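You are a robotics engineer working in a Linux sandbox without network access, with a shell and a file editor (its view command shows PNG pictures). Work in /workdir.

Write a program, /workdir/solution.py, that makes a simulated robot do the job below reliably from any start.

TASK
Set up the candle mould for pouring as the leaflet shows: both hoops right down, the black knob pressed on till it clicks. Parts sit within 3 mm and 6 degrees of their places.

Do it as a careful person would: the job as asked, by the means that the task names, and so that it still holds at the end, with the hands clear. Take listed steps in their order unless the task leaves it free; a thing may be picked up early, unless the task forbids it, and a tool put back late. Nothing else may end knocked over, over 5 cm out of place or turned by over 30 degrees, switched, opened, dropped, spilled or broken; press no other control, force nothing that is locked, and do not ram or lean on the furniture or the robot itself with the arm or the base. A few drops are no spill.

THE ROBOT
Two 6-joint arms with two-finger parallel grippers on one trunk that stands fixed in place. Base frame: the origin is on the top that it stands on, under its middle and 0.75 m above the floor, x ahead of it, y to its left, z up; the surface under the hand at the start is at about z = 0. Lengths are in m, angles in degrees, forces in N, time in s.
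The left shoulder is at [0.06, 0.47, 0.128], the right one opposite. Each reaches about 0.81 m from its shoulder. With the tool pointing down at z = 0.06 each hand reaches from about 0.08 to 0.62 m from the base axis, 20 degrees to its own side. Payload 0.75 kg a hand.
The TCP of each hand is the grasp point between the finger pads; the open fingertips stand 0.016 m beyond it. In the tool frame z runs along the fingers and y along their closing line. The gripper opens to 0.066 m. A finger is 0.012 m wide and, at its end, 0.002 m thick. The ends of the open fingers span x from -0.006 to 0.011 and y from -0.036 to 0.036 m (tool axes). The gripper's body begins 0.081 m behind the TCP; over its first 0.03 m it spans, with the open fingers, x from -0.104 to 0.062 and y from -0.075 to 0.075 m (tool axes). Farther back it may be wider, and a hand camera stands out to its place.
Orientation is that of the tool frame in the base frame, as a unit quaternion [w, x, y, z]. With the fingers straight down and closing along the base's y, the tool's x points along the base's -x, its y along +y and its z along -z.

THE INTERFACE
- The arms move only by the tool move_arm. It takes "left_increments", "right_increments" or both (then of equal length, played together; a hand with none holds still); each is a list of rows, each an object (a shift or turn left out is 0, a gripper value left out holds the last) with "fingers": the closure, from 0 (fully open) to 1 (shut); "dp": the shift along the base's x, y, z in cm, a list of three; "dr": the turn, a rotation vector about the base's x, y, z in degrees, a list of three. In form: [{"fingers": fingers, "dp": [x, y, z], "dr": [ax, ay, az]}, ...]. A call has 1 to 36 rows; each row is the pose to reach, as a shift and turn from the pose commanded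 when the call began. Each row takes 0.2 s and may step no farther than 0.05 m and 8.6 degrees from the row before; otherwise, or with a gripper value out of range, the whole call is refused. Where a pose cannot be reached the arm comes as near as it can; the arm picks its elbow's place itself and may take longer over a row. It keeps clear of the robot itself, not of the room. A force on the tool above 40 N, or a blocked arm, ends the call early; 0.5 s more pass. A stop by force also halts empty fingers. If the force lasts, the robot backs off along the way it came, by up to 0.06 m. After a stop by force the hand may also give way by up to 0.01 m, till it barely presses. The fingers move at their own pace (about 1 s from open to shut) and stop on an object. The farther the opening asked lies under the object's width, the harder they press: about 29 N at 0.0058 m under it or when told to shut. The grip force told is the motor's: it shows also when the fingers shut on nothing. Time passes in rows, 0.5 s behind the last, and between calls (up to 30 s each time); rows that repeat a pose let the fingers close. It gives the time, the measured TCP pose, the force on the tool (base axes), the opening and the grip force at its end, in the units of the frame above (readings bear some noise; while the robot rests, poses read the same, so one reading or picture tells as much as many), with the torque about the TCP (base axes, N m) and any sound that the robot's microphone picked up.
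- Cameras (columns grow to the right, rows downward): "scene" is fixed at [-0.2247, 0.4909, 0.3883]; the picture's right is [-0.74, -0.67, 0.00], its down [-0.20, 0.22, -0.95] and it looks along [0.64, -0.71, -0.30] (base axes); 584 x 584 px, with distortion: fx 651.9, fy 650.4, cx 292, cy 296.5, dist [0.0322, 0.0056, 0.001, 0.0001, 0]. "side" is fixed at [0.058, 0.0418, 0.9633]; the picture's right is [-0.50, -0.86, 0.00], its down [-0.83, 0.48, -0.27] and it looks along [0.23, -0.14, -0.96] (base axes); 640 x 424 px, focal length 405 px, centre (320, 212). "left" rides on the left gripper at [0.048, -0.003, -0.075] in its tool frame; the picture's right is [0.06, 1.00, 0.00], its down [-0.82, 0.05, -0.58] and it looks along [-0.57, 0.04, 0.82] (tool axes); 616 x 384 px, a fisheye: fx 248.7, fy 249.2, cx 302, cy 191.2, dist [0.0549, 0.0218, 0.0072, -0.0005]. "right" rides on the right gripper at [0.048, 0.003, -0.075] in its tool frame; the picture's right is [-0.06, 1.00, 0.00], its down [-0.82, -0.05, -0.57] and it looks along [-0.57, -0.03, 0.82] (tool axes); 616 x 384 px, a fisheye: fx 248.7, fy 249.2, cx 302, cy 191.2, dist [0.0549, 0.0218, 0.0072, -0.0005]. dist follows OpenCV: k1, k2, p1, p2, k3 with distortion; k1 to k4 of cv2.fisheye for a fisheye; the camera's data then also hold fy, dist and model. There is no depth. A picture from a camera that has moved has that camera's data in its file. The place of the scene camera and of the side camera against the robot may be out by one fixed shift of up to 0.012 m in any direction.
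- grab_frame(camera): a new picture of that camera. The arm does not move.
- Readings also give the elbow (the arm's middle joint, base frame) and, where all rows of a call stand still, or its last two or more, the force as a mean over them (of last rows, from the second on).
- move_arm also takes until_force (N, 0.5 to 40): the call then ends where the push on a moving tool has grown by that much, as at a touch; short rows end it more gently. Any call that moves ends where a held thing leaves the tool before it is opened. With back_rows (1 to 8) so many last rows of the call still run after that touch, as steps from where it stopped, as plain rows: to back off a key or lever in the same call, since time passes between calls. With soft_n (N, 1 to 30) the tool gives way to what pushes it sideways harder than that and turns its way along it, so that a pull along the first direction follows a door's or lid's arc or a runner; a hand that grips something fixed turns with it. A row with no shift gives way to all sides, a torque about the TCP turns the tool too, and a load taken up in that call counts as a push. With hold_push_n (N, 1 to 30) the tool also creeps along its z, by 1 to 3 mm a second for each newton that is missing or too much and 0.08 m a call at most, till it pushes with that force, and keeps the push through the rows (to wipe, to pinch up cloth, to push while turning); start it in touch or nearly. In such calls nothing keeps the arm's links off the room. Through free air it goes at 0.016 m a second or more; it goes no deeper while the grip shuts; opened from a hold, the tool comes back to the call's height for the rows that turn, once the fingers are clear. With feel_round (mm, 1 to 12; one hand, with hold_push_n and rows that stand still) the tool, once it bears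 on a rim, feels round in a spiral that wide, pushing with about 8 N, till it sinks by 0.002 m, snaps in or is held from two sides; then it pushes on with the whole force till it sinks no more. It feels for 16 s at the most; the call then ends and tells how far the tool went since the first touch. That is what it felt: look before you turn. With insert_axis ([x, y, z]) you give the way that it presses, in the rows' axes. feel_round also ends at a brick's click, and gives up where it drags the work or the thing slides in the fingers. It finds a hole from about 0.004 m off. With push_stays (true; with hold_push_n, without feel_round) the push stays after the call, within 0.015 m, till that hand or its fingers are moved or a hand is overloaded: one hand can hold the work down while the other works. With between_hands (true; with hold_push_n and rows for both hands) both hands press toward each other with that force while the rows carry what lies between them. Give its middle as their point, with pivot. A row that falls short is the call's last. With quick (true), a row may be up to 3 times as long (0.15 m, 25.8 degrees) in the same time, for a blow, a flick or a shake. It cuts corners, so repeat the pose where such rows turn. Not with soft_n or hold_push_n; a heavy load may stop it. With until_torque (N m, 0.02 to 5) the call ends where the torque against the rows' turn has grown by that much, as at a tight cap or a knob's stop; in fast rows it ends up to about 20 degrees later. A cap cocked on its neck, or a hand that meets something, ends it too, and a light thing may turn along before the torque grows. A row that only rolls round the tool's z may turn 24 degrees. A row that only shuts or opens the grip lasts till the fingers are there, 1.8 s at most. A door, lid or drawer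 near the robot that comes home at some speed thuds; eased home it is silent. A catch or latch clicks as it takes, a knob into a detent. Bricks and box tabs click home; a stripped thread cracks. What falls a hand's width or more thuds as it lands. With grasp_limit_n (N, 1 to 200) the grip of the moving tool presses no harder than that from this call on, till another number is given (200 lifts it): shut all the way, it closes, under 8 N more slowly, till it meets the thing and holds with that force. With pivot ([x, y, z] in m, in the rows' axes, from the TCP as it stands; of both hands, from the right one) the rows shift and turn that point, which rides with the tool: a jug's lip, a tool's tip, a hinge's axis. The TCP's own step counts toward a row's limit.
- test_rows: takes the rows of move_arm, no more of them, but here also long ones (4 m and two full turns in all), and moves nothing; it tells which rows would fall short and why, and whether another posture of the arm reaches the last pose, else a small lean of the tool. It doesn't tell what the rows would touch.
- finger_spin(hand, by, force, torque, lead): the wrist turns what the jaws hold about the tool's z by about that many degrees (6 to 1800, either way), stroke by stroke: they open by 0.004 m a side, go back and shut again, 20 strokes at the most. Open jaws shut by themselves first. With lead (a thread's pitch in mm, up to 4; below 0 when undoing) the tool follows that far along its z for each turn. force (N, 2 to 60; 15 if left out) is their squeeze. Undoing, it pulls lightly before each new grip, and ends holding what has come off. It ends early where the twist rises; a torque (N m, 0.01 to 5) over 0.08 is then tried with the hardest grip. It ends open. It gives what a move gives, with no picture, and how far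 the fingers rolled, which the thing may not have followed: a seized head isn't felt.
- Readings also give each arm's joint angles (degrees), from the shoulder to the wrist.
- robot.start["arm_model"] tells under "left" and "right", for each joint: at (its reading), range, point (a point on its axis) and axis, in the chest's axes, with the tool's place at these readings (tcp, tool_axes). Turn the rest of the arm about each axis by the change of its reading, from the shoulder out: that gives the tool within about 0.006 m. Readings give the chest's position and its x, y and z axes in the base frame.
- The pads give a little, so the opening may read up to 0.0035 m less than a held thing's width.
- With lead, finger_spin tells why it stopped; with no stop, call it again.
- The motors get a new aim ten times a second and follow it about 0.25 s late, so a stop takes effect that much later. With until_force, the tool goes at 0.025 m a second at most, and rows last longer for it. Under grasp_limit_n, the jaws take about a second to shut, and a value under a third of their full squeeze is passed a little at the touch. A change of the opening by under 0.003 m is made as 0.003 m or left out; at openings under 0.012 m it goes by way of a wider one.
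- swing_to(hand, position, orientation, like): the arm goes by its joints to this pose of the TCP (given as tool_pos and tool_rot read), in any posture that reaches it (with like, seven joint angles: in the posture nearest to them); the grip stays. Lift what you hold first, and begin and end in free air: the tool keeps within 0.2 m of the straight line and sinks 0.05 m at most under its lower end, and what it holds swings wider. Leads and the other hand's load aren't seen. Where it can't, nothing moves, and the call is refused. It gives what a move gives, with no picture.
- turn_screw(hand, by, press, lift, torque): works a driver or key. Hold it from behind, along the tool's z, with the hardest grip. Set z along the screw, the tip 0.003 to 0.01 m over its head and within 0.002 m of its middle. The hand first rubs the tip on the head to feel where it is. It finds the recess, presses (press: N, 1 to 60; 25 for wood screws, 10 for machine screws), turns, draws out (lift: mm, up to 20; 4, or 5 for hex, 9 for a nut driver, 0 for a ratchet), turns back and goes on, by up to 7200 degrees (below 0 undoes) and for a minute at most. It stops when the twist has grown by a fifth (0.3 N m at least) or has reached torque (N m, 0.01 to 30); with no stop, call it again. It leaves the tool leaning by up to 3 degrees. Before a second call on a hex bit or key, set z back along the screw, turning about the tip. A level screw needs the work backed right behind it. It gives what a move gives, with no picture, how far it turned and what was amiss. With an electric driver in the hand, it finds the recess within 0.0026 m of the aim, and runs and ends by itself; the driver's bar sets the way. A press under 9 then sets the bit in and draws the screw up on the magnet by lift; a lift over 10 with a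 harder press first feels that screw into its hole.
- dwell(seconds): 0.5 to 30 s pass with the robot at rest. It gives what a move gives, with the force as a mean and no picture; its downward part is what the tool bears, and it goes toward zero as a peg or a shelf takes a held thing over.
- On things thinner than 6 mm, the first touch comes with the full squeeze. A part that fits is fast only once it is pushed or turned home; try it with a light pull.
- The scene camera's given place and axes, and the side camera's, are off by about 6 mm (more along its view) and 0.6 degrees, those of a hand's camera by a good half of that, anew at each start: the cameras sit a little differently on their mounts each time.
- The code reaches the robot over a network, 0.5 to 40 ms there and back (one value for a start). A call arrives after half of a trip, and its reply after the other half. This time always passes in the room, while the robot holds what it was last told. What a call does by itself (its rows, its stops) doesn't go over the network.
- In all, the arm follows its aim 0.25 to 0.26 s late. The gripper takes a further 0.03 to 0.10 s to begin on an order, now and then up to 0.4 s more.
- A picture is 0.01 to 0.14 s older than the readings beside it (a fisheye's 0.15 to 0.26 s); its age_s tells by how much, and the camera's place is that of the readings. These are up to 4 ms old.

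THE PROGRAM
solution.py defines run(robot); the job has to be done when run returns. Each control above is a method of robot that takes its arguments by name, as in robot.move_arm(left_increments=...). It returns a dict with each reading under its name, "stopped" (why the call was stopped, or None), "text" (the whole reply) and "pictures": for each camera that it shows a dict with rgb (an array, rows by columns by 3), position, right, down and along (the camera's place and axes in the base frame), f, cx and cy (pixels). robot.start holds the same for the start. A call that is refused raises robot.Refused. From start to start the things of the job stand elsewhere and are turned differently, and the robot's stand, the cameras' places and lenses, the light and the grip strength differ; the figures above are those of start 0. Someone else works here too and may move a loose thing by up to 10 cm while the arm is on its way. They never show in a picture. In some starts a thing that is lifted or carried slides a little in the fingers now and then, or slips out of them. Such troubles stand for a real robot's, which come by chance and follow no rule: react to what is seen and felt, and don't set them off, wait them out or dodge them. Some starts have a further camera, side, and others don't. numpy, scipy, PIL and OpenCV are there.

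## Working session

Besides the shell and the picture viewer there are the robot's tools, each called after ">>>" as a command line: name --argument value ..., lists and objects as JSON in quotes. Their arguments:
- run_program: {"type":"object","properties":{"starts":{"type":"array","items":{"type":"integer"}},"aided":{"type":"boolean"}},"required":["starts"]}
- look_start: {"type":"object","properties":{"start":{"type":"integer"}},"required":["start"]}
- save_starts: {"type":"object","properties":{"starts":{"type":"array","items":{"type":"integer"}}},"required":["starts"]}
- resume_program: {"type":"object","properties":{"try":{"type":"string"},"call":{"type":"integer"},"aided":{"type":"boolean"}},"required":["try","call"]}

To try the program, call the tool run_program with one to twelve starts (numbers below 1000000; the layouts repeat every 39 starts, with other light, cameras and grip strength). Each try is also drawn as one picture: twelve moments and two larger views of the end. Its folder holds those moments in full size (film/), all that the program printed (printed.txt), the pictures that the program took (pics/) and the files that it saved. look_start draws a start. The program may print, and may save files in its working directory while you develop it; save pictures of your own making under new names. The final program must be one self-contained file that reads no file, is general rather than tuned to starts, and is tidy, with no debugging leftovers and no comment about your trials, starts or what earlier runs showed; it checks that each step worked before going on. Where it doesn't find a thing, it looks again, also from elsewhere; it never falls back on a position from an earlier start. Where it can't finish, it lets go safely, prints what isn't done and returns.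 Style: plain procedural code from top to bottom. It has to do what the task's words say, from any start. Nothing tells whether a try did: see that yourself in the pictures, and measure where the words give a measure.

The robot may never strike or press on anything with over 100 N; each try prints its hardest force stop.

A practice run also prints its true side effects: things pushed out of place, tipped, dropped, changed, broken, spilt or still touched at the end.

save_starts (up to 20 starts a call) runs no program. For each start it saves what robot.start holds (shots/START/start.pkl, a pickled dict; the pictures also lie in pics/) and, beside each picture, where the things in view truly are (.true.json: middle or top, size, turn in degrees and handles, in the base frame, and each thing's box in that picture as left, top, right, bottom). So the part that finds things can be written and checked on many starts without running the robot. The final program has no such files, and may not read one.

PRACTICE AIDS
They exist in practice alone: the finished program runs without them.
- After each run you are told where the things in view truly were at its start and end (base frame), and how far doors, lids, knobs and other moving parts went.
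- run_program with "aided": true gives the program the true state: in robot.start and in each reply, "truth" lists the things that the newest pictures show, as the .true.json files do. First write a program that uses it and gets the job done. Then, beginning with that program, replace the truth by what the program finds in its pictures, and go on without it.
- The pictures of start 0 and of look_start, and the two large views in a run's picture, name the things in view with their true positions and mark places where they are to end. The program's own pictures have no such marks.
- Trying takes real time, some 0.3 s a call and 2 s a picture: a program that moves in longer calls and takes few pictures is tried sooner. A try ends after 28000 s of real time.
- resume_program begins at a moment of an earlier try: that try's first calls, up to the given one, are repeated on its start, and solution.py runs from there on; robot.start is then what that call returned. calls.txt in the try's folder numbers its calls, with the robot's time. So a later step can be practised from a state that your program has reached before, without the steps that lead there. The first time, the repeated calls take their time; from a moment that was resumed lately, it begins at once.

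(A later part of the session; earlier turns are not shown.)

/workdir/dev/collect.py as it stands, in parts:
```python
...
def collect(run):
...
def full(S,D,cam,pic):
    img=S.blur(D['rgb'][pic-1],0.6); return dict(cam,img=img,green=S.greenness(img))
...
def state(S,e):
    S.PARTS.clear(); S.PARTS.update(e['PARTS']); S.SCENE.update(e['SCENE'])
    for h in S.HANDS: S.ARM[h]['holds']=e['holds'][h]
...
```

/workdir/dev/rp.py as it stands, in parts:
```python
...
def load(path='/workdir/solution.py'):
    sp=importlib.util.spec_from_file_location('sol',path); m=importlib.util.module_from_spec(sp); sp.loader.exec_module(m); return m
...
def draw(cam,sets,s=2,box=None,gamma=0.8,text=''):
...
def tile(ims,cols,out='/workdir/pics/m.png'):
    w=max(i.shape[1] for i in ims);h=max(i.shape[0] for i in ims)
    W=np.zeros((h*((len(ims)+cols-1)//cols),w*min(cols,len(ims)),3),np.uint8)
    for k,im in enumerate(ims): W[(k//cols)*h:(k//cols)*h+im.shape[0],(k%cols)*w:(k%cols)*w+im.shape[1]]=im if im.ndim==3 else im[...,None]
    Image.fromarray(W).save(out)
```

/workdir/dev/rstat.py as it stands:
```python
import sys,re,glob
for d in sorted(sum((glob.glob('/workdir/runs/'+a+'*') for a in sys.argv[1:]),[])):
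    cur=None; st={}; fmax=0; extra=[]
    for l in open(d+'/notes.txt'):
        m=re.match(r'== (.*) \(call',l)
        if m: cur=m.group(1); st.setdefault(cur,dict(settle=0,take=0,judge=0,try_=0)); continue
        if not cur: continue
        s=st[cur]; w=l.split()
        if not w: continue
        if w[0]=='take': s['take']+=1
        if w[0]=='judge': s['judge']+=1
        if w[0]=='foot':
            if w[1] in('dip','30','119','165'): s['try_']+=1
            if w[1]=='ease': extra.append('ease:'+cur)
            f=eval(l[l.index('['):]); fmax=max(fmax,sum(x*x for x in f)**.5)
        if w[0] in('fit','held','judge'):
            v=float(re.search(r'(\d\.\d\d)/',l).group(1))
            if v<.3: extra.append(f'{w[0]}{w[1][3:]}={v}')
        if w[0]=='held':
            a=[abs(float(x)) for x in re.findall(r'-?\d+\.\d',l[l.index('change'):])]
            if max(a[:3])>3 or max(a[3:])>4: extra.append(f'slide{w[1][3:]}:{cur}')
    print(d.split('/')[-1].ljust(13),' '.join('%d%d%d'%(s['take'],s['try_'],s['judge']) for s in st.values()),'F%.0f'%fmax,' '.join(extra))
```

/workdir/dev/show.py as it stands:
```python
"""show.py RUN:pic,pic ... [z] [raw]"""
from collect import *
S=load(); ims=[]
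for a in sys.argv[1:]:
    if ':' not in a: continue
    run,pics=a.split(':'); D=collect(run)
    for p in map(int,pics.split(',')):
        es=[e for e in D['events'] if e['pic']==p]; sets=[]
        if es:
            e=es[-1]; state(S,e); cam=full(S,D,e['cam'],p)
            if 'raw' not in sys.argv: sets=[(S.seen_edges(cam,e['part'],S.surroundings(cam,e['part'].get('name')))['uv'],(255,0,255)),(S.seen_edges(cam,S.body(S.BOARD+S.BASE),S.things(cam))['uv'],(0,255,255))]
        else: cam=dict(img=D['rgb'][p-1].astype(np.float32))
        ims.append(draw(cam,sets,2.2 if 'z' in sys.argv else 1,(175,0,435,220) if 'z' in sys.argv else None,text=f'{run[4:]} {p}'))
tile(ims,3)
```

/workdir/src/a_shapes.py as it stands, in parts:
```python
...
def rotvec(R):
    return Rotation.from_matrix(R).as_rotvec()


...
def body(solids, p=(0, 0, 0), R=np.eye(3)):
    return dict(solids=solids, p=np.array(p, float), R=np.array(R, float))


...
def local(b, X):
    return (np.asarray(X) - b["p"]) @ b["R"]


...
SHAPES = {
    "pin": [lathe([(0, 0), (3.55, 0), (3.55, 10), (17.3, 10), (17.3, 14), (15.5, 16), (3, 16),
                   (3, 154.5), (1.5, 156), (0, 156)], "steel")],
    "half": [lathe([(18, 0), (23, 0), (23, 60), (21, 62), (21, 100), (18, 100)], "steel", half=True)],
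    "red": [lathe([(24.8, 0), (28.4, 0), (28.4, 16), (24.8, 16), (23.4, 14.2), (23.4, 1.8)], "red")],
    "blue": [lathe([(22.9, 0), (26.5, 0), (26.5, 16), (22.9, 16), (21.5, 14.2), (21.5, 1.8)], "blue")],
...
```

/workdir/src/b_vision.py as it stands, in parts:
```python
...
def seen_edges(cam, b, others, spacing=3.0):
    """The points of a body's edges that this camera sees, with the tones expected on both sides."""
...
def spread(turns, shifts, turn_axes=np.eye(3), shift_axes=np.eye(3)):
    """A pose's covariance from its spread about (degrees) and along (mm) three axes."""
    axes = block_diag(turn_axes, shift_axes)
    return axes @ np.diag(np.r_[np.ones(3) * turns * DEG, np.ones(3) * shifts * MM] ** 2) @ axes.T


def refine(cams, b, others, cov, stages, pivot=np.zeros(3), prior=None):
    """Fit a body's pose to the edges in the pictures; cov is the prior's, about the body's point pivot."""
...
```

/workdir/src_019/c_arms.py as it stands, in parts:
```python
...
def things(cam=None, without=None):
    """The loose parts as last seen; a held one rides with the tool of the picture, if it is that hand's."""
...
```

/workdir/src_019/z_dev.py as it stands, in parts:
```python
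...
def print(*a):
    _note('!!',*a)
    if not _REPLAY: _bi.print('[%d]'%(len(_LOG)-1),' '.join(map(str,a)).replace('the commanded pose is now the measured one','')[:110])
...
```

>>> run_program --starts '[40,61,54,56,58,59,60,62,63,64,65,66]'

```text
start 40: the program ran to its end; ended at 554 s after 234 calls; force stops 0; side effects: none; picture: runs/020_start40/film.png
truly, at the start (base frame, m): wick pin middle [0.43, -0.009, 0.087], turned -45.0 degrees; mould half middle [0.286, 0.071, 0.059], turned -8.0 degrees; mould half middle [0.196, -0.203, 0.059], turned 141.0 degrees; large hoop middle [0.198, -0.299, 0.017], turned -140.0 degrees; small hoop middle [0.176, -0.39, 0.017], turned -95.0 degrees; pouring collar middle [0.436, -0.23, 0.023], turned -32.0 degrees; centring bar middle [0.436, -0.467, 0.016], turned -50.0 degrees; wick knob middle [0.407, 0.062, 0.02], turned -43.0 degrees; tea towel middle [0.372, 0.4, 0.003], its own corners [[0.486, 0.567, 0.001], [0.481, 0.565, 0.003], [0.482, 0.559, 0.004], [0.482, 0.554, 0.006]], 26% lying open; mould base middle [0.315, -0.215, 0.022], turned -90.0 degrees; mould kit board middle [0.335, -0.215, 0.011], turned -90.0 degrees; mould leaflet middle [0.62, -0.215, 0.133], turned -90.0 degrees
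truly, at the end (base frame, m): wick pin middle [0.315, -0.215, 0.093], turned -60.0 degrees; mould half middle [0.315, -0.226, 0.075], turned -88.0 degrees; mould half middle [0.315, -0.203, 0.075], turned 90.0 degrees; large hoop middle [0.315, -0.214, 0.043], turned 174.0 degrees; small hoop middle [0.315, -0.215, 0.095], turned -90.0 degrees; pouring collar middle [0.315, -0.215, 0.127], turned 15.0 degrees; centring bar middle [0.315, -0.215, 0.148], turned 91.0 degrees; wick knob middle [0.315, -0.215, 0.168], turned -58.0 degrees; tea towel middle [0.372, 0.4, 0.003], its own corners [[0.486, 0.567, 0.001], [0.481, 0.565, 0.003], [0.482, 0.559, 0.004], [0.482, 0.554, 0.006]], 26% lying open; mould base middle [0.315, -0.215, 0.022], turned -90.0 degrees; mould kit board middle [0.335, -0.215, 0.011], turned -90.0 degrees
[141] small hoop: it has swung in the fingers
[160] collar: it isn't where it was
[234] The mould is set up.

start 61: the program ran to its end; ended at 560 s after 232 calls; force stops 0; side effects: none; picture: runs/020_start61/film.png
truly, at the start (base frame, m): wick pin middle [0.544, 0.018, 0.051], turned -93.0 degrees; mould half middle [0.263, -0.045, 0.059], turned 28.0 degrees; mould half middle [0.243, 0.042, 0.059], turned 73.0 degrees; large hoop middle [0.243, -0.197, 0.017], turned 145.0 degrees; small hoop middle [0.273, -0.314, 0.017], turned -19.0 degrees; pouring collar middle [0.486, -0.113, 0.023], turned -61.0 degrees; centring bar middle [0.457, -0.415, 0.016], turned -83.0 degrees; wick knob middle [0.361, 0.168, 0.02], turned -149.0 degrees; tea towel middle [0.422, 0.5, 0.003], its own corners [[0.536, 0.667, 0.001], [0.531, 0.665, 0.003], [0.532, 0.658, 0.004], [0.532, 0.654, 0.006]], 26% lying open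; mould base middle [0.365, -0.115, 0.022], turned -90.0 degrees; mould kit board middle [0.385, -0.115, 0.011], turned -90.0 degrees; mould leaflet middle [0.67, -0.115, 0.133], turned -90.0 degrees
truly, at the end (base frame, m): wick pin middle [0.365, -0.115, 0.093], turned -11.0 degrees; mould half middle [0.365, -0.103, 0.075], turned 89.0 degrees; mould half middle [0.364, -0.127, 0.075], turned -91.0 degrees; large hoop middle [0.365, -0.115, 0.043], turned 117.0 degrees; small hoop middle [0.364, -0.115, 0.095], turned -1.0 degrees; pouring collar middle [0.365, -0.116, 0.127], turned -16.0 degrees; centring bar middle [0.365, -0.116, 0.148], turned -90.0 degrees; wick knob middle [0.365, -0.115, 0.168], turned -164.0 degrees; tea towel middle [0.422, 0.5, 0.003], its own corners [[0.536, 0.667, 0.001], [0.531, 0.665, 0.003], [0.532, 0.658, 0.004], [0.532, 0.654, 0.006]], 26% lying open
[232] The mould is set up.

start 54: the program ran to its end; ended at 558 s after 240 calls; force stops 0; side effects: none; picture: runs/020_start54/film.png
truly, at the start (base frame, m): wick pin middle [0.403, -0.061, 0.087], turned 4.0 degrees; mould half middle [0.181, -0.081, 0.059], turned 165.0 degrees; mould half middle [0.299, 0.156, 0.059], turned -75.0 degrees; large hoop middle [0.224, -0.229, 0.017], turned -154.0 degrees; small hoop middle [0.291, -0.376, 0.017], turned 48.0 degrees; pouring collar middle [0.475, -0.149, 0.023], turned 83.0 degrees; centring bar middle [0.395, -0.381, 0.016], turned 29.0 degrees; wick knob middle [0.369, 0.167, 0.02], turned 98.0 degrees; tea towel middle [0.372, 0.5, 0.003], its own corners [[0.486, 0.667, 0.001], [0.481, 0.665, 0.003], [0.482, 0.658, 0.004], [0.482, 0.654, 0.006]], 26% lying open; mould base middle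 [0.315, -0.115, 0.022], turned -90.0 degrees; mould kit board middle [0.335, -0.115, 0.011], turned -90.0 degrees; mould leaflet middle [0.62, -0.115, 0.133], turned -90.0 degrees
truly, at the end (base frame, m): wick pin middle [0.315, -0.115, 0.093], turned 4.0 degrees; mould half middle [0.315, -0.126, 0.075], turned -90.0 degrees; mould half middle [0.315, -0.103, 0.075], turned 90.0 degrees; large hoop middle [0.315, -0.115, 0.043], turned 146.0 degrees; small hoop middle [0.315, -0.115, 0.095], turned 78.0 degrees; pouring collar middle [0.314, -0.115, 0.127], turned 38.0 degrees; centring bar middle [0.315, -0.115, 0.148], turned 90.0 degrees; wick knob middle [0.315, -0.115, 0.168], turned 53.0 degrees; tea towel middle [0.372, 0.5, 0.003], its own corners [[0.486, 0.667, 0.001], [0.481, 0.665, 0.003], [0.482, 0.658, 0.004], [0.482, 0.654, 0.006]], 26% lying open
[240] The mould is set up.

start 56: the program ran to its end; ended at 553 s after 231 calls; force stops 0; side effects: none; picture: runs/020_start56/film.png
truly, at the start (base frame, m): wick pin middle [0.52, -0.075, 0.087], turned 177.0 degrees; mould half middle [0.234, -0.077, 0.059], turned 139.0 degrees; mould half middle [0.328, 0.068, 0.059], turned -25.0 degrees; large hoop middle [0.241, -0.265, 0.017], turned 150.0 degrees; small hoop middle [0.282, -0.456, 0.017], turned 163.0 degrees; pouring collar middle [0.499, -0.216, 0.023], turned 163.0 degrees; centring bar middle [0.491, -0.45, 0.016], turned 28.0 degrees; wick knob middle [0.477, 0.068, 0.02], turned -4.0 degrees; tea towel middle [0.422, 0.4, 0.003], its own corners [[0.536, 0.567, 0.001], [0.531, 0.565, 0.003], [0.532, 0.559, 0.004], [0.532, 0.554, 0.006]], 26% lying open; mould base middle [0.365, -0.215, 0.022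], turned -90.0 degrees; mould kit board middle [0.385, -0.215, 0.011], turned -90.0 degrees; mould leaflet middle [0.67, -0.215, 0.133], turned -90.0 degrees
truly, at the end (base frame, m): wick pin middle [0.365, -0.215, 0.093], turned 174.0 degrees; mould half middle [0.365, -0.226, 0.075], turned -90.0 degrees; mould half middle [0.366, -0.203, 0.075], turned 90.0 degrees; large hoop middle [0.365, -0.215, 0.043], turned 90.0 degrees; small hoop middle [0.366, -0.215, 0.095], turned -152.0 degrees; pouring collar middle [0.365, -0.214, 0.127], turned -167.0 degrees; centring bar middle [0.365, -0.215, 0.148], turned 90.0 degrees; wick knob middle [0.365, -0.215, 0.168], turned -65.0 degrees; tea towel middle [0.422, 0.4, 0.003], its own corners [[0.536, 0.567, 0.001], [0.531, 0.565, 0.003], [0.532, 0.559, 0.004], [0.532, 0.554, 0.006]], 26% lying open; mould base middle [0.365, -0.215, 0.022], turned -90.0 degrees; mould kit board middle [0.385, -0.215, 0.011], turned -90.0 degrees
[231] The mould is set up.

start 58: the program ran to its end; ended at 744 s after 304 calls; force stops 0; side effects: none; picture: runs/020_start58/film.png
truly, at the start (base frame, m): wick pin middle [0.379, 0.014, 0.087], turned 1.0 degrees; mould half middle [0.334, 0.128, 0.059], turned 52.0 degrees; mould half middle [0.264, 0.033, 0.059], turned 1.0 degrees; large hoop middle [0.281, -0.245, 0.017], turned -114.0 degrees; small hoop middle [0.349, -0.347, 0.017], turned 20.0 degrees; pouring collar middle [0.489, -0.049, 0.023], turned -18.0 degrees; centring bar middle [0.425, -0.383, 0.016], turned 69.0 degrees; wick knob middle [0.393, 0.112, 0.02], turned 104.0 degrees; mould base middle [0.365, -0.115, 0.022], turned -90.0 degrees; mould kit board middle [0.385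, -0.115, 0.011], turned -90.0 degrees; mould leaflet middle [0.67, -0.115, 0.133], turned -90.0 degrees
truly, at the end (base frame, m): wick pin middle [0.367, -0.117, 0.094], turned -15.0 degrees; mould half middle [0.365, -0.103, 0.075], turned 88.0 degrees; mould half middle [0.364, -0.127, 0.075], turned -92.0 degrees; large hoop middle [0.365, -0.115, 0.043], turned -127.0 degrees; small hoop middle [0.365, -0.115, 0.095], turned 51.0 degrees; pouring collar middle [0.365, -0.115, 0.127], turned -33.0 degrees; centring bar middle [0.369, -0.119, 0.148], turned -90.0 degrees; wick knob middle [0.369, -0.12, 0.168], turned 44.0 degrees; tea towel middle [0.422, 0.5, 0.003], its own corners [[0.536, 0.667, 0.001], [0.531, 0.665, 0.003], [0.532, 0.658, 0.004], [0.532, 0.654, 0.006]], 26% lying open
[257] knob: it isn't on the mould
[261] knob: neither hand can get at it
[269] knob: it isn't where it was
[303] knob: it is nowhere to be seen
[304] Not done: knob

start 59: the program ran to its end; ended at 567 s after 255 calls; force stops 0; side effects: none; picture: runs/020_start59/film.png
truly, at the start (base frame, m): wick pin middle [0.489, -0.216, 0.087], turned -119.0 degrees; mould half middle [0.227, 0.075, 0.059], turned -90.0 degrees; mould half middle [0.304, -0.01, 0.059], turned 122.0 degrees; large hoop middle [0.274, -0.241, 0.017], turned -117.0 degrees; small hoop middle [0.254, -0.374, 0.017], turned -36.0 degrees; pouring collar middle [0.487, -0.34, 0.023], turned -72.0 degrees; centring bar middle [0.437, -0.413, 0.016], turned -13.0 degrees; wick knob middle [0.361, 0.167, 0.02], turned -130.0 degrees; tea towel middle [0.422, 0.5, 0.003], its own corners [[0.536, 0.667, 0.001], [0.531, 0.665, 0.003], [0.532, 0.658, 0.004], [0.532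, 0.654, 0.006]], 26% lying open; mould base middle [0.365, -0.115, 0.022], turned -90.0 degrees; mould kit board middle [0.385, -0.115, 0.011], turned -90.0 degrees
truly, at the end (base frame, m): wick pin middle [0.366, -0.115, 0.093], turned -102.0 degrees; mould half middle [0.365, -0.127, 0.075], turned -89.0 degrees; mould half middle [0.365, -0.104, 0.075], turned 91.0 degrees; large hoop middle [0.366, -0.115, 0.043], turned -131.0 degrees; small hoop middle [0.365, -0.115, 0.095], turned -21.0 degrees; pouring collar middle [0.365, -0.115, 0.127], turned -42.0 degrees; centring bar middle [0.366, -0.115, 0.148], turned 90.0 degrees; wick knob middle [0.366, -0.115, 0.168], turned -159.0 degrees; tea towel middle [0.422, 0.5, 0.003], its own corners [[0.536, 0.667, 0.001], [0.531, 0.665, 0.003], [0.532, 0.658, 0.004], [0.532, 0.654, 0.006]], 26% lying open
[255] The mould is set up.

start 60: the program ran to its end; ended at 598 s after 262 calls; force stops 0; side effects: none; picture: runs/020_start60/film.png
truly, at the start (base frame, m): wick pin middle [0.487, 0.025, 0.087], turned -35.0 degrees; mould half middle [0.224, -0.123, 0.059], turned -169.0 degrees; mould half middle [0.33, 0.165, 0.059], turned -107.0 degrees; large hoop middle [0.229, -0.237, 0.017], turned 154.0 degrees; small hoop middle [0.26, -0.363, 0.017], turned 131.0 degrees; pouring collar middle [0.468, -0.178, 0.023], turned 101.0 degrees; centring bar middle [0.466, -0.374, 0.016], turned -145.0 degrees; wick knob middle [0.453, 0.186, 0.02], turned -25.0 degrees; mould base middle [0.365, -0.115, 0.022], turned -90.0 degrees; mould kit board middle [0.385, -0.115, 0.011], turned -90.0 degrees; mould leaflet middle [0.67, -0.115, 0.133], turned -90.0 degrees
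truly, at the end (base frame, m): wick pin middle [0.365, -0.115, 0.093], turned -31.0 degrees; mould half middle [0.366, -0.126, 0.075], turned -89.0 degrees; mould half middle [0.365, -0.103, 0.075], turned 91.0 degrees; large hoop middle [0.365, -0.115, 0.043], turned 140.0 degrees; small hoop middle [0.366, -0.115, 0.095], turned 158.0 degrees; pouring collar middle [0.365, -0.114, 0.127], turned 146.0 degrees; centring bar middle [0.366, -0.114, 0.148], turned -90.0 degrees; wick knob middle [0.365, -0.115, 0.168], turned -70.0 degrees; tea towel middle [0.421, 0.5, 0.003], its own corners [[0.536, 0.667, 0.001], [0.531, 0.665, 0.003], [0.532, 0.659, 0.004], [0.532, 0.654, 0.006]], 26% lying open
[140] small hoop: it isn't where it was
[262] The mould is set up.

start 62: the program ran to its end; ended at 560 s after 239 calls; force stops 0; side effects: none; picture: runs/020_start62/film.png
truly, at the start (base frame, m): wick pin middle [0.471, -0.171, 0.087], turned -125.0 degrees; mould half middle [0.294, -0.006, 0.059], turned -122.0 degrees; mould half middle [0.25, 0.165, 0.059], turned -12.0 degrees; large hoop middle [0.289, -0.256, 0.017], turned -173.0 degrees; small hoop middle [0.315, -0.335, 0.017], turned -90.0 degrees; pouring collar middle [0.514, 0.047, 0.023], turned -93.0 degrees; centring bar middle [0.394, -0.41, 0.016], turned -48.0 degrees; wick knob middle [0.4, 0.167, 0.02], turned 47.0 degrees; tea towel middle [0.421, 0.5, 0.003], its own corners [[0.536, 0.667, 0.001], [0.531, 0.665, 0.003], [0.532, 0.659, 0.004], [0.532, 0.654, 0.006]], 26% lying open; mould base middle [0.365, -0.115, 0.022], turned -90.0 degrees; mould kit board middle [0.385, -0.115, 0.011], turned -90.0 degrees
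truly, at the end (base frame, m): wick pin middle [0.365, -0.115, 0.093], turned -64.0 degrees; mould half middle [0.365, -0.126, 0.075], turned -91.0 degrees; mould half middle [0.365, -0.103, 0.075], turned 89.0 degrees; large hoop middle [0.365, -0.115, 0.043], turned 170.0 degrees; small hoop middle [0.365, -0.114, 0.095], turned -75.0 degrees; pouring collar middle [0.365, -0.115, 0.127], turned -78.0 degrees; centring bar middle [0.365, -0.115, 0.148], turned 90.0 degrees; wick knob middle [0.365, -0.115, 0.168], turned 32.0 degrees; tea towel middle [0.421, 0.5, 0.003], its own corners [[0.536, 0.667, 0.001], [0.531, 0.665, 0.003], [0.532, 0.659, 0.004], [0.532, 0.654, 0.006]], 26% lying open
[239] The mould is set up.

start 63: the program ran to its end; ended at 584 s after 248 calls; force stops 0; side effects: none; picture: runs/020_start63/film.png
truly, at the start (base frame, m): wick pin middle [0.433, 0.088, 0.087], turned 95.0 degrees; mould half middle [0.272, -0.063, 0.059], turned -3.0 degrees; mould half middle [0.281, 0.12, 0.059], turned -177.0 degrees; large hoop middle [0.238, -0.16, 0.017], turned 8.0 degrees; small hoop middle [0.259, -0.346, 0.017], turned 59.0 degrees; pouring collar middle [0.517, 0.045, 0.023], turned -9.0 degrees; centring bar middle [0.445, -0.432, 0.016], turned 135.0 degrees; wick knob middle [0.437, 0.156, 0.02], turned -86.0 degrees; tea towel middle [0.422, 0.5, 0.003], its own corners [[0.536, 0.667, 0.001], [0.531, 0.665, 0.003], [0.532, 0.658, 0.004], [0.532, 0.654, 0.006]], 26% lying open; mould base middle [0.365, -0.115, 0.022], turned -90.0 degrees; thumb nut middle [0.515, -0.29, 0.667], turned -90.0 degrees; ball finial middle [0.46, -0.16, 0.672], turned -90.0 degrees; thumb nut middle [0.515, -0.345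, 0.667], turned -90.0 degrees; thumb nut middle [0.515, -0.235, 0.667], turned -90.0 degrees; mould kit board middle [0.385, -0.115, 0.011], turned -90.0 degrees; thumb nut middle [0.515, -0.4, 0.667], turned -90.0 degrees
truly, at the end (base frame, m): wick pin middle [0.365, -0.115, 0.093], turned 88.0 degrees; mould half middle [0.365, -0.104, 0.075], turned 91.0 degrees; mould half middle [0.366, -0.127, 0.075], turned -89.0 degrees; large hoop middle [0.365, -0.115, 0.043], turned -35.0 degrees; small hoop middle [0.365, -0.115, 0.095], turned 74.0 degrees; pouring collar middle [0.366, -0.115, 0.127], turned -9.0 degrees; centring bar middle [0.365, -0.115, 0.148], turned -90.0 degrees; wick knob middle [0.365, -0.115, 0.168], turned -101.0 degrees; tea towel middle [0.422, 0.5, 0.003], its own corners [[0.536, 0.667, 0.001], [0.531, 0.665, 0.003], [0.532, 0.658, 0.004], [0.532, 0.654, 0.006]], 26% lying open
[248] The mould is set up.

start 64: the program ran to its end; ended at 566 s after 249 calls; force stops 0; side effects: none; picture: runs/020_start64/film.png
truly, at the start (base frame, m): wick pin middle [0.343, -0.005, 0.087], turned -47.0 degrees; mould half middle [0.201, -0.11, 0.059], turned 64.0 degrees; mould half middle [0.204, -0.019, 0.059], turned -133.0 degrees; large hoop middle [0.203, -0.233, 0.017], turned -98.0 degrees; small hoop middle [0.221, -0.333, 0.017], turned -164.0 degrees; pouring collar middle [0.446, -0.138, 0.023], turned -112.0 degrees; centring bar middle [0.328, -0.349, 0.02], turned -149.0 degrees; wick knob middle [0.351, 0.176, 0.02], turned 123.0 degrees; tea towel middle [0.372, 0.5, 0.003], its own corners [[0.486, 0.667, 0.001], [0.481, 0.665, 0.003], [0.482, 0.658, 0.004], [0.482, 0.654, 0.006]],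 26% lying open; mould base middle [0.315, -0.115, 0.022], turned -90.0 degrees; mould kit board middle [0.335, -0.115, 0.011], turned -90.0 degrees; mould leaflet middle [0.62, -0.115, 0.133], turned -90.0 degrees
truly, at the end (base frame, m): wick pin middle [0.315, -0.115, 0.093], turned -47.0 degrees; mould half middle [0.316, -0.104, 0.075], turned 89.0 degrees; mould half middle [0.315, -0.127, 0.075], turned -90.0 degrees; large hoop middle [0.316, -0.115, 0.043], turned -56.0 degrees; small hoop middle [0.316, -0.115, 0.095], turned -153.0 degrees; pouring collar middle [0.315, -0.116, 0.127], turned -110.0 degrees; centring bar middle [0.315, -0.115, 0.148], turned -90.0 degrees; wick knob middle [0.315, -0.115, 0.168], turned 48.0 degrees; tea towel middle [0.372, 0.5, 0.003], its own corners [[0.486, 0.667, 0.001], [0.481, 0.665, 0.003], [0.482, 0.658, 0.004], [0.482, 0.654, 0.006]], 26% lying open; mould base middle [0.315, -0.115, 0.022], turned -90.0 degrees
[92] large hoop: it isn't where it was
[178] bar: the right arm was stopped: stopped in row 5 (right hand): the held thing left the tool; 
[249] The mould is set up.

start 65: the program ran to its end; ended at 553 s after 235 calls; force stops 0; side effects: none; picture: runs/020_start65/film.png
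truly, at the start (base frame, m): wick pin middle [0.516, 0.001, 0.087], turned -110.0 degrees; mould half middle [0.276, -0.022, 0.059], turned 122.0 degrees; mould half middle [0.271, 0.037, 0.059], turned -154.0 degrees; large hoop middle [0.225, -0.25, 0.017], turned 162.0 degrees; small hoop middle [0.235, -0.34, 0.017], turned 88.0 degrees; pouring collar middle [0.463, -0.26, 0.023], turned 66.0 degrees; centring bar middle [0.458, -0.358, 0.016], turned -40.0 degrees; wick knob middle [0.444, 0.189, 0.02], turned 149.0 degrees; mould base middle [0.365, -0.115, 0.022], turned -90.0 degrees; mould kit board middle [0.385, -0.115, 0.011], turned -90.0 degrees; mould leaflet middle [0.668, -0.148, 0.133], turned -90.0 degrees
truly, at the end (base frame, m): wick pin middle [0.365, -0.115, 0.093], turned -100.0 degrees; mould half middle [0.365, -0.127, 0.075], turned -90.0 degrees; mould half middle [0.365, -0.103, 0.075], turned 90.0 degrees; large hoop middle [0.365, -0.115, 0.043], turned 148.0 degrees; small hoop middle [0.365, -0.115, 0.095], turned 82.0 degrees; pouring collar middle [0.365, -0.115, 0.127], turned 81.0 degrees; centring bar middle [0.365, -0.115, 0.148], turned 89.0 degrees; wick knob middle [0.365, -0.115, 0.168], turned 105.0 degrees; tea towel middle [0.422, 0.5, 0.003], its own corners [[0.536, 0.667, 0.001], [0.531, 0.665, 0.003], [0.532, 0.658, 0.004], [0.532, 0.654, 0.006]], 26% lying open
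[235] The mould is set up.

start 66: the program ran to its end; ended at 600 s after 256 calls; force stops 0; side effects: none; picture: runs/020_start66/film.png
truly, at the start (base frame, m): wick pin middle [0.522, -0.185, 0.087], turned -170.0 degrees; mould half middle [0.272, -0.021, 0.059], turned -126.0 degrees; mould half middle [0.307, 0.054, 0.059], turned -76.0 degrees; large hoop middle [0.257, -0.201, 0.017], turned -30.0 degrees; small hoop middle [0.238, -0.366, 0.017], turned -143.0 degrees; pouring collar middle [0.485, -0.062, 0.023], turned -151.0 degrees; centring bar middle [0.363, -0.423, 0.016], turned 119.0 degrees; wick knob middle [0.479, 0.134, 0.02], turned -63.0 degrees; tea towel middle [0.421, 0.5, 0.003], its own corners [[0.536, 0.667, 0.001], [0.531, 0.665, 0.003], [0.532, 0.659, 0.004], [0.532, 0.654, 0.006]], 26% lying open; mould base middle [0.365, -0.115, 0.022], turned -90.0 degrees; mould kit board middle [0.385, -0.115, 0.011], turned -90.0 degrees
truly, at the end (base frame, m): wick pin middle [0.365, -0.115, 0.093], turned -155.0 degrees; mould half middle [0.366, -0.126, 0.075], turned -89.0 degrees; mould half middle [0.365, -0.103, 0.075], turned 91.0 degrees; large hoop middle [0.365, -0.114, 0.043], turned 48.0 degrees; small hoop middle [0.366, -0.114, 0.095], turned -128.0 degrees; pouring collar middle [0.366, -0.114, 0.127], turned -136.0 degrees; centring bar middle [0.365, -0.115, 0.148], turned -90.0 degrees; wick knob middle [0.365, -0.115, 0.168], turned -108.0 degrees; tea towel middle [0.421, 0.5, 0.003], its own corners [[0.536, 0.667, 0.001], [0.531, 0.665, 0.003], [0.532, 0.659, 0.004], [0.532, 0.654, 0.006]], 26% lying open
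[184] bar: it isn't where it was
[256] The mould is set up.
```

```bash
cd /workdir/runs; python3 ../dev/rstat.py 020; sed -n '/== bar/,$p' 020_start58/notes.txt | cut -c1-150
```

```text
020_start40   111 211 111 111 111 211 111 111 F6 slide40:small hoop fit45=0.01
020_start54   111 111 211 111 111 111 111 211 F7 
020_start56   111 111 211 111 111 111 111 211 F12 
020_start58   111 111 312 111 111 111 111 411 F9 ease:second half judge66=0.14 fit71=0.12
020_start59   121 211 111 111 111 111 111 211 F11 
020_start60   121 111 211 111 211 111 111 211 F10 fit39=0.03
020_start61   111 111 111 111 111 111 111 211 F9 slide49:bar
020_start62   111 111 211 111 111 111 111 211 F9 
020_start63   121 211 111 111 111 111 111 211 F10 
020_start64   111 111 111 211 111 111 211 211 F7 fit29=0.0
020_start65   111 111 111 111 111 111 111 211 F9 
020_start66   111 111 211 111 111 111 211 211 F9 fit50=0.0 slide55:bar
== bar (call 193, pic 53)
  take bar 0.73 right tilt 0 open 30 pinch (0.0 0.0 10.0) (60.9 -267.9 6.4)
  fit pic54 bar 0.59/96 (59.5 -268.4 7.9) moved (-1.5 -0.5 1.6) (-0.4 -1.6 0.5)
  fit pic55 bar 0.61/143 (60.2 -268.0 9.7) moved (0.7 0.4 1.8) (0.4 -1.1 -0.3)
  settle 2 (0.6 -0.1 0.2)
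  shut 15.0
== bar (call 203, pic 55)
  held pic56 bar 0.63/121 at (0.4 1.8 184.1) change (-0.5 0.1 0.7) (0.0 -0.1 -0.2)
  base 0.42/62 (0.8 -0.2 0.0)
  settle 3 (0.4 -0.2 0.7)
  foot 165 (-0.7 -0.8 164.4) [-2.7, -2.0, -3.4]
  foot 153 (0.7 0.4 152.9) [3.1, 4.2, 0.7]
  foot 138 (1.6 1.0 140.5) [0.9, 2.1, 2.8]
  settle 1 (0.2 -0.3 -0.2)
== bar (call 215, pic 56)
  judge pic58 bar 0.61/157 (0.7 0.4 140.8) moved (-0.1 0.5 -0.2) (-0.2 0.4 -0.1)
== knob (call 219, pic 58)
  take knob 3.05 left tilt 0 open 34 pinch (0.0 0.0 12.0) (28.2 227.5 9.0)
  fit pic59 knob 0.81/88 (28.3 227.1 9.5) moved (0.1 -0.4 0.5) (0.0 -0.0 0.0)
  fit pic60 knob 0.64/100 (28.0 227.5 9.9) moved (-0.4 0.4 0.4) (0.0 0.1 0.0)
  settle 0 (0.2 -0.5 0.3)
  shut 19.0
== knob (call 226, pic 60)
  held pic61 knob 0.70/74 at (-120.0 118.9 29.2) change (-0.9 -0.1 -0.3) (0.0 -0.0 0.0)
  settle 1 (0.2 0.3 -0.5)
  foot put (-120.1 119.8 9.4) [-0.7, 0.1, 1.0]
== knob (call 232, pic 61)
  take knob 0.03 right tilt 0 open 34 pinch (0.0 0.0 12.0) (-120.1 119.8 9.0)
  fit pic62 knob 0.59/56 (-120.8 118.8 8.6) moved (-0.7 -1.0 -0.4) (-0.0 0.0 0.0)
  fit pic63 knob 0.51/60 (-119.9 119.4 8.6) moved (0.9 0.6 0.0) (0.0 -0.0 0.0)
  settle 0 (0.3 0.6 0.7)
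  shut 19.0
== knob (call 240, pic 63)
  held pic64 knob 0.57/52 at (2.1 0.3 186.1) change (-1.1 0.0 0.1) (0.0 -0.4 -0.0)
  settle 4 (-0.4 0.4 0.5)
  foot 165 (1.9 0.2 164.7) [5.5, 5.5, 1.6]
  foot 156 (0.9 0.4 158.3) [2.5, 2.6, 4.7]
  call 249 ['heard: snap']
  foot 152 (1.1 1.1 157.0) [3.4, 4.5, 6.6]
  settle 2 (0.4 0.2 0.1)
== knob (call 253, pic 64)
  judge pic66 knob 0.14/21 (2.0 1.2 154.0) moved (1.2 1.3 -3.5) (0.2 -0.4 -0.0)
!! knob: it isn't on the mould
== knob (call 257, pic 66)
== knob (call 261, pic 68)
  take knob inf None None (-43.3 -31.9 18.0)
!! knob: neither hand can get at it
== knob (call 261, pic 68)
== knob (call 265, pic 70)
  take knob 10.82 left tilt 40 open 34 pinch (0.0 0.0 14.0) (60.7 56.0 9.0)
  register pic71 0.12/72 (-0.4 -1.1 0.4)
  fit pic71 knob 0.12/13 (60.3 56.6 9.3) moved (-0.4 0.6 0.3) (0.0 -0.0 -0.0)
!! knob: it isn't where it was
== knob (call 269, pic 71)
!! knob: it is nowhere to be seen
!! Not done: knob
cpu 78 s, calls 304, pictures 85
```

```bash
cd /workdir/dev; python3 show.py 020_start58:64,65,66 020_start58:57,58,71 z; python3 - <<'E'
import pickle,numpy as np
np.set_printoptions(precision=4,suppress=True,linewidth=200)
L=pickle.load(open('/workdir/runs/020_start58/log.pkl','rb'))
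for i in range(247,258):
    n,k,r=L[i]; print(i,n,len(k.get('right_increments',[])),k.get('right_increments',[{}])[-1].get('fingers'),np.array(r['right_tool_pos']),r['right_opening'],r['right_contact_force'],r['t'])
E
sed -n '/== second half/,/== large/p' ../runs/020_start58/notes.txt | tail -22 | cut -c1-150
```

```text
247 move_arm 7 None [ 0.3664 -0.1089  0.1847] 0.019 [5.5, 5.5, 1.6] 583.1
248 move_arm 7 None [ 0.3654 -0.1088  0.1783] 0.019 [2.5, 2.6, 4.7] 585.0
249 move_arm 7 None [ 0.3655 -0.1082  0.1771] 0.019 [3.4, 4.5, 6.6] 587.0
250 move_arm 4 None [ 0.3644 -0.1097  0.1775] 0.019 [-1.5, -1.5, -2.5] 588.3
251 move_arm 4 None [ 0.3649 -0.1094  0.1779] 0.019 [1.1, 1.2, -1.7] 589.6
252 move_arm 4 0.4878787878787879 [ 0.3651 -0.1095  0.1779] 0.034 [1.0, 0.2, -0.6] 590.9
253 move_arm 8 None [ 0.3653 -0.1094  0.2175] 0.034 [2.3, 2.1, 1.4] 593.0
254 move_arm 14 0.0 [ 0.2752 -0.1338  0.2102] 0.066 [-1.2, -3.6, -2.4] 596.4
  fit pic26 second half 0.69/168 (-120.0 118.9 7.8) moved (0.3 0.3 -1.2) (-0.1 -0.2 -0.8)
  fit pic27 second half 0.69/227 (-120.8 118.7 8.4) moved (-0.8 -0.2 0.6) (-0.0 0.2 -0.5)
  settle 0 (-0.2 0.6 -0.2)
  shut 40.0
== second half (call 95, pic 27)
  held pic28 second half 0.71/240 at (0.7 55.9 45.5) change (-1.6 0.3 -0.3) (-0.2 -0.3 -0.2)
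  held pic29 second half 0.52/133 at (0.5 6.8 43.4) change (1.0 0.1 0.4) (-0.0 0.8 0.4)
  base 0.40/114 (-0.6 -0.2 -0.0)
  settle 4 (0.2 0.3 0.3)
  foot 30 (-0.5 -0.2 29.9) [1.1, 1.9, -0.6]
  foot 22.5 (0.5 1.2 24.3) [0.5, 0.8, 0.1]
== second half (call 107, pic 29)
  judge pic31 second half 0.49/130 (-0.1 0.9 25.2) moved (0.5 1.1 0.2) (0.1 0.1 4.1)
  take second half 1.53 right tilt 0 open 56 pinch (8.0 0.0 90.0) (-0.1 0.9 25.2)
  fit pic32 second half 0.49/66 (-0.1 0.7 25.2) moved (-0.0 -0.2 0.0) (-0.2 0.1 -0.3)
  fit pic33 second half 0.48/53 (-0.4 0.1 24.9) moved (-0.4 -0.6 -0.4) (-0.0 -0.0 0.2)
  settle 1 (0.4 0.5 1.2)
  shut 40.3
  foot ease (0.5 0.5 24.7) [-0.7, -0.4, 2.4]
== second half (call 121, pic 33)
  judge pic35 second half 0.50/116 (-0.8 0.2 25.0) moved (-0.2 0.4 0.0) (-0.2 1.1 1.3)
== large hoop (call 125, pic 35)Traceback (most recent call last):
  File "<stdin>", line 5, in <module>
KeyError: 'right_tool_pos'
```

View /workdir/pics/m.png

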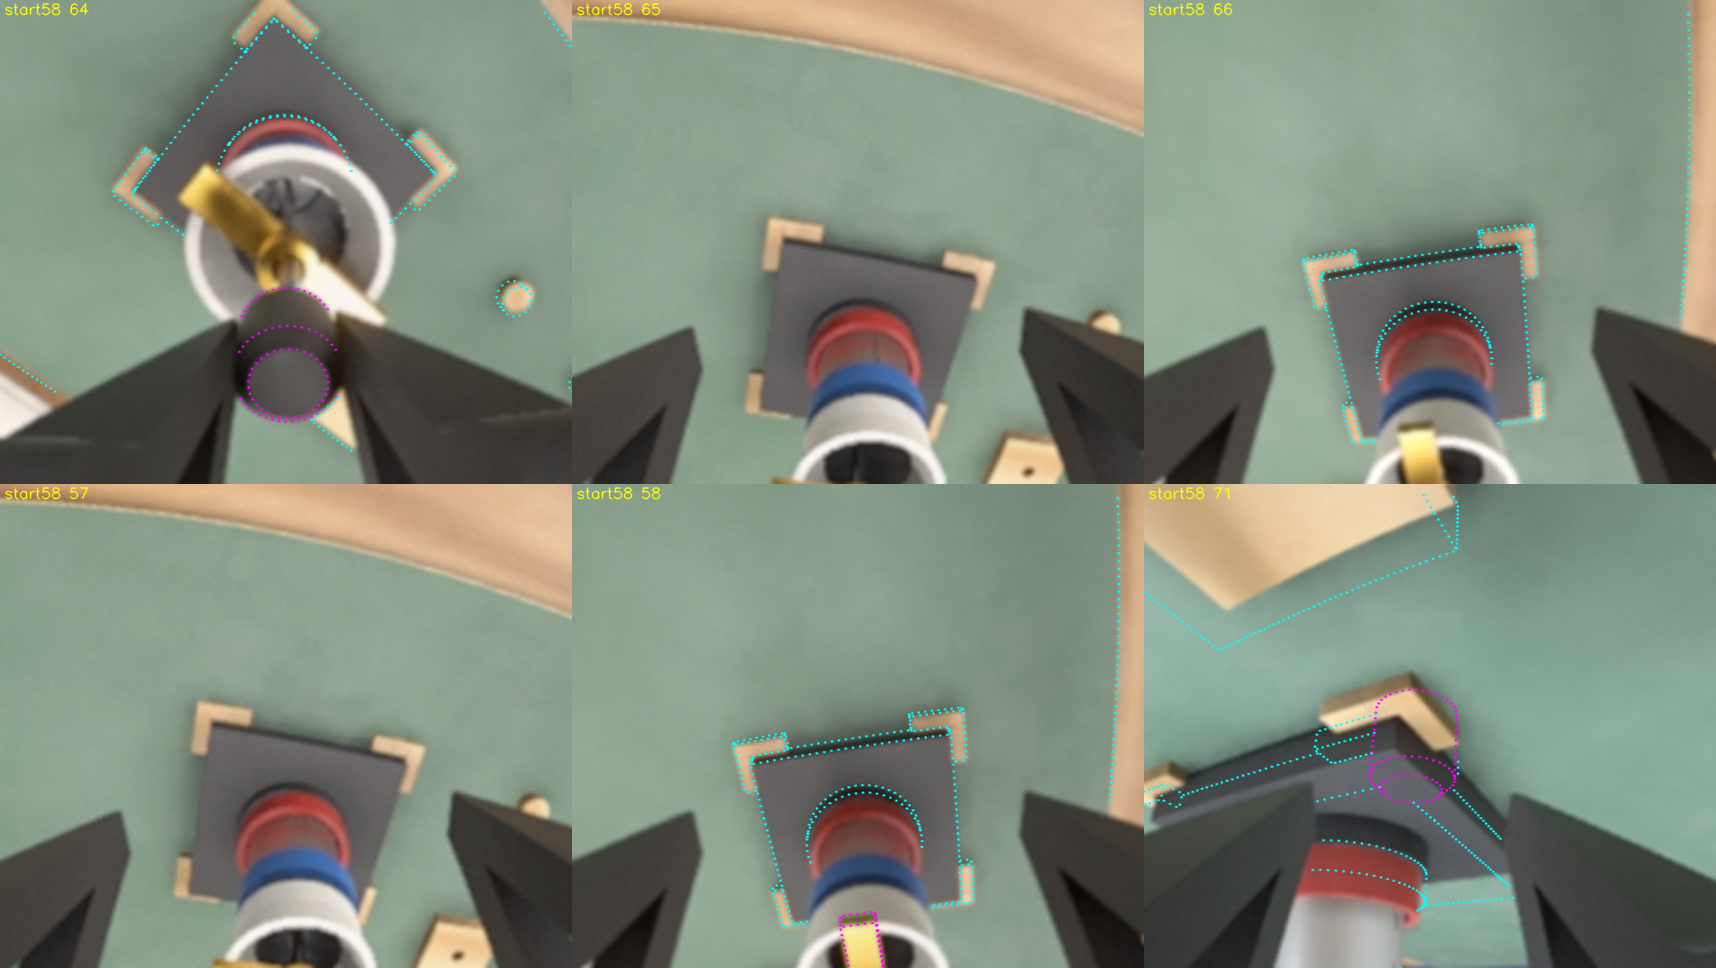

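```bash
cd /workdir/dev; python3 - <<'E'
from collect import *
S=load(); D=collect('020_start58'); ims=[]
for p in (57,58,65,66):
    st=D['looks'][p]; state(S,st); cam=full(S,D,st['cam'],p)
    k=dict(S.body(S.SHAPES['knob'],(0.0008,0,.1575))); sets=[(S.seen_edges(cam,k,[])['uv'],(255,0,255))] if p>60 else []
    ims.append(draw(cam,sets,3,(220,150,400,340),text=str(p)))
tile(ims,4)
L=pickle.load(open('/workdir/runs/020_start58/log.pkl','rb'))
for i in range(249,255):
    n,k,r=L[i]; print(i,[(np.round(x['dp'],2).tolist(),np.round(x['dr'],1).tolist()) for x in k['right_increments']][:14:2], r['right_tool_rot'],r['right_wrist_torque'],r['right_gripper_force'])
E
tail -5 ../runs/020_start58/calls.txt | cut -c1-200; cat ../runs/020_start58/printed.txt
```

```text
249 [([-0.04, -0.02, -0.34], [-0.2, 0.1, -0.0]), ([0.01, -0.03, -1.07], [-0.7, 0.6, 0.1]), ([0.02, -0.04, -1.2], [-0.7, 0.7, 0.2]), ([0.01, 0.01, -0.4], [-0.0, 0.0, -0.0])] [0.013, -0.362, 0.932, 0.012] [-0.13, 0.06, -0.04] 22.2
250 [([0.15, 0.07, 0.23], [-0.4, 0.2, 0.1]), ([0.15, 0.07, 0.23], [-0.4, 0.2, 0.1])] [0.007, -0.362, 0.932, 0.008] [0.02, 0.03, -0.01] 21.5
251 [([0.18, 0.12, -0.06], [0.1, -0.1, 0.1]), ([0.18, 0.12, -0.06], [0.1, -0.1, 0.1])] [0.009, -0.363, 0.932, 0.008] [0.02, 0.1, 0.01] 21.9
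252 [([-0.04, -0.01, -0.0], [-0.1, -0.0, 0.0]), ([-0.04, -0.01, -0.0], [-0.1, -0.0, 0.0])] [0.009, -0.363, 0.932, 0.007] [-0.02, 0.03, -0.02] 0.0
253 [([0.07, 0.05, 0.84], [0.2, -0.3, 0.0]), ([0.09, 0.1, 2.14], [-0.4, 0.2, 0.0]), ([0.07, 0.08, 3.63], [-0.4, 0.2, 0.1]), ([0.07, 0.08, 3.63], [-0.4, 0.2, 0.1])] [0.008, -0.363, 0.932, 0.006] [0.02, 0.06, 0.01] 0.0
254 [([-0.74, -0.18, 0.26], [0.2, -0.1, -1.8]), ([-2.23, -0.57, 0.04], [0.5, 0.2, -6.8]), ([-4.18, -1.09, -0.24], [0.8, 0.6, -13.4]), ([-6.22, -1.63, -0.52], [1.1, 1.0, -20.4]), ([-7.98, -2.1, -0.76], [1.4, 1.4, -26.4]), ([-9.13, -2.41, -0.92], [1.5, 1.7, -30.3]), ([-9.13, -2.41, -0.92], [1.5, 1.7, -30.3])] [0.007, -0.107, 0.994, 0.013] [0.09, 0.04, 0.07] 0.0
300 725.7 s move_arm
301 725.7 s grab_frame
302 731.8 s move_arm
303 731.8 s grab_frame
304 743.9 s move_arm
[257] knob: it isn't on the mould
[261] knob: neither hand can get at it
[269] knob: it isn't where it was
[303] knob: it is nowhere to be seen
[304] Not done: knob
```

View /workdir/pics/m.png

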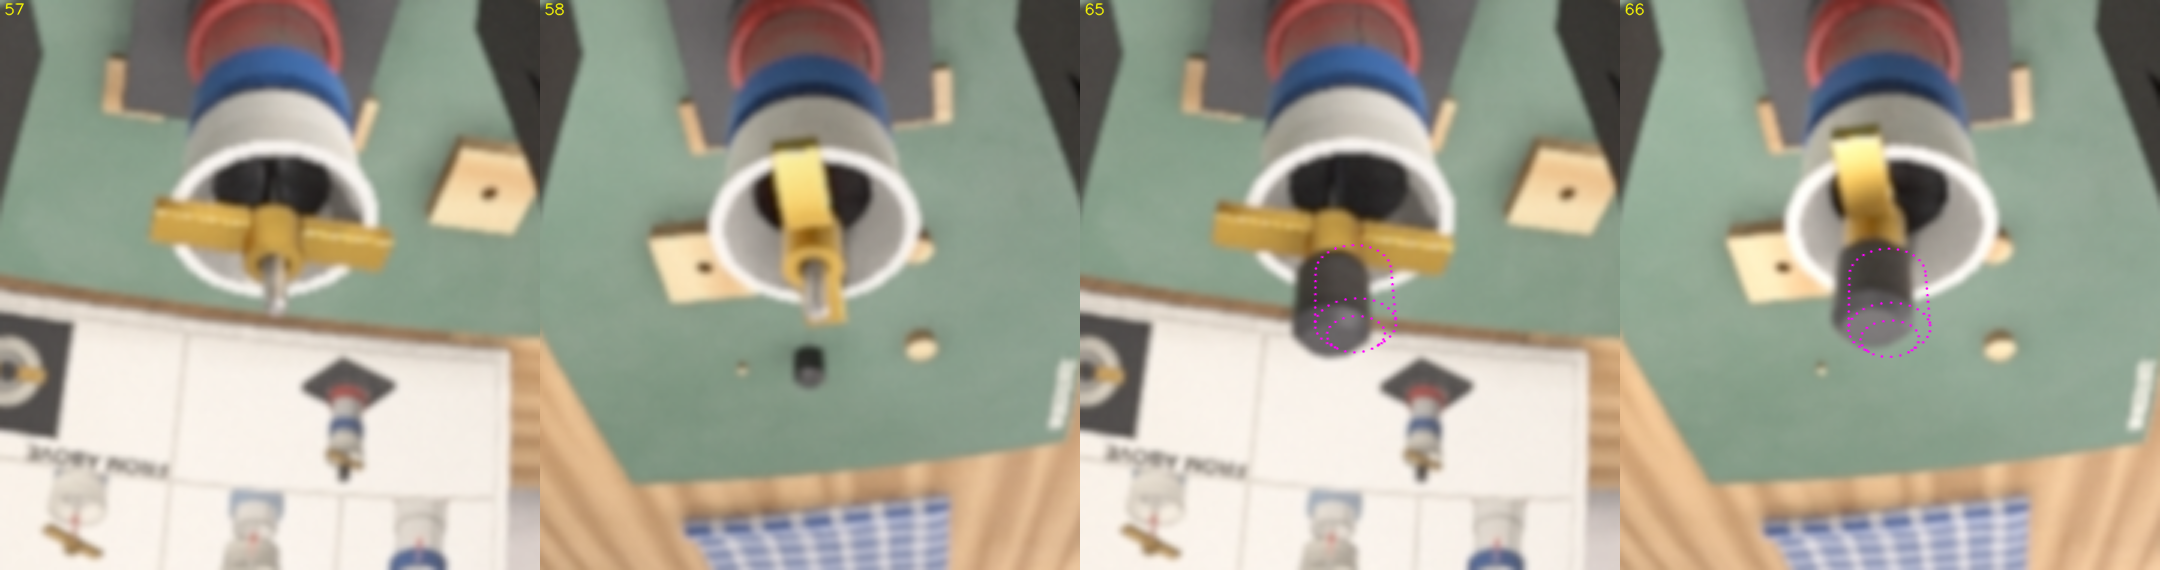

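```bash
cd /workdir/dev; python3 - <<'E'
from collect import *
S=load(); D=collect('020_start58'); ims=[]
for p in (69,70,71):
    st=D['looks'][p]; state(S,st); cam=full(S,D,st['cam'],p); b=S.body(S.BOARD+S.BASE)
    f=S.refine([cam],b,S.things(cam),S.spread(3,15),[(S.green_steps,40,16)]*2+S.COARSE+S.NEAR+S.FINE,cam['p'],b)
    print(p,cam['hand'],np.degrees(cam['q']),cam['tool']['p']*1e3,f['fit'],f['support'],(S.local(f,cam['p'])-cam['p'])*1e3,np.degrees(S.rotvec(f['R'])))
    ims.append(draw(cam,[(S.seen_edges(cam,b,S.things(cam))['uv'],(0,255,255)),(S.seen_edges(cam,f,S.things(cam))['uv'],(255,0,255))],1,text=str(p)))
tile(ims,3)
L=pickle.load(open('/workdir/runs/020_start58/log.pkl','rb'))
for i in range(262,271):
    n,k,r=L[i]
    if n!='grab_frame': print(i,n,list(k)[0],r['left_tool_pos'],r['left_contact_force'],r['left_joint angles'])
E
grep -h register ../runs/0{18,19,20}_*/notes.txt | awk '{split($3,a,"/"); if(a[1]<0.45) print}' | head -20;  grep -h register ../runs/0{18,19,20}_*/notes.txt | wc -l
```

```text
69 right [50.3  -2.77 91.09  0.4  89.87  2.1 ] [-79.37 -88.28 240.48] 0.7494068117766616 504.3507843256932 [-0.12 -0.74  0.37] [-0.    0.03 -0.06]
70 right [ 50.4    8.88  76.82   0.41  92.49 -48.01] [-42.14 -42.2  238.68] 0.7206948247256106 443.2273172062505 [ 0.87 -1.05  0.55] [ 0.07 -0.42  0.08]
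71 left [-42.09  60.89  30.65 -37.24  80.49  79.66] [77.33 85.17 62.93] 0.6961225647270708 457.3525250256855 [-0.66 -1.35  8.76] [0.44 0.31 0.43]
262 move_arm right_increments [0.3052, 0.4231, 0.246] [0.4, -0.1, 0.5] [12.3, -21.4, 0.0, 108.2, -1.8, 92.1, 3.1]
264 move_arm right_increments [0.3052, 0.4231, 0.246] [0.5, 0.0, 0.4] [12.3, -21.4, 0.0, 108.2, -1.8, 92.1, 3.1]
266 move_arm right_increments [0.3052, 0.4231, 0.246] [0.3, 0.1, -0.1] [12.3, -21.4, 0.0, 108.2, -1.8, 92.1, 3.1]
267 move_arm left_increments [0.441, -0.0342, 0.0607] [-13.0, 10.5, -0.8] [42.0, 60.7, 0.0, 30.3, 37.4, 80.6, -80.1]
268 move_arm left_increments [0.4401, -0.0339, 0.0563] [11.8, -10.2, -0.3] [42.1, 60.9, 0.0, 30.7, 37.2, 80.5, -79.7]
270 move_arm left_increments [0.4392, -0.0328, 0.0581] [-9.0, 7.9, -2.2] [42.1, 60.8, 0.0, 30.4, 37.1, 81.0, -79.6]
  register pic58 0.31/120 (0.7 -0.1 0.1)
  register pic44 0.32/53 (-0.6 0.5 1.0)
  register pic59 0.42/175 (0.2 -0.5 0.2)
  register pic71 0.12/72 (-0.4 -1.1 0.4)
24
```

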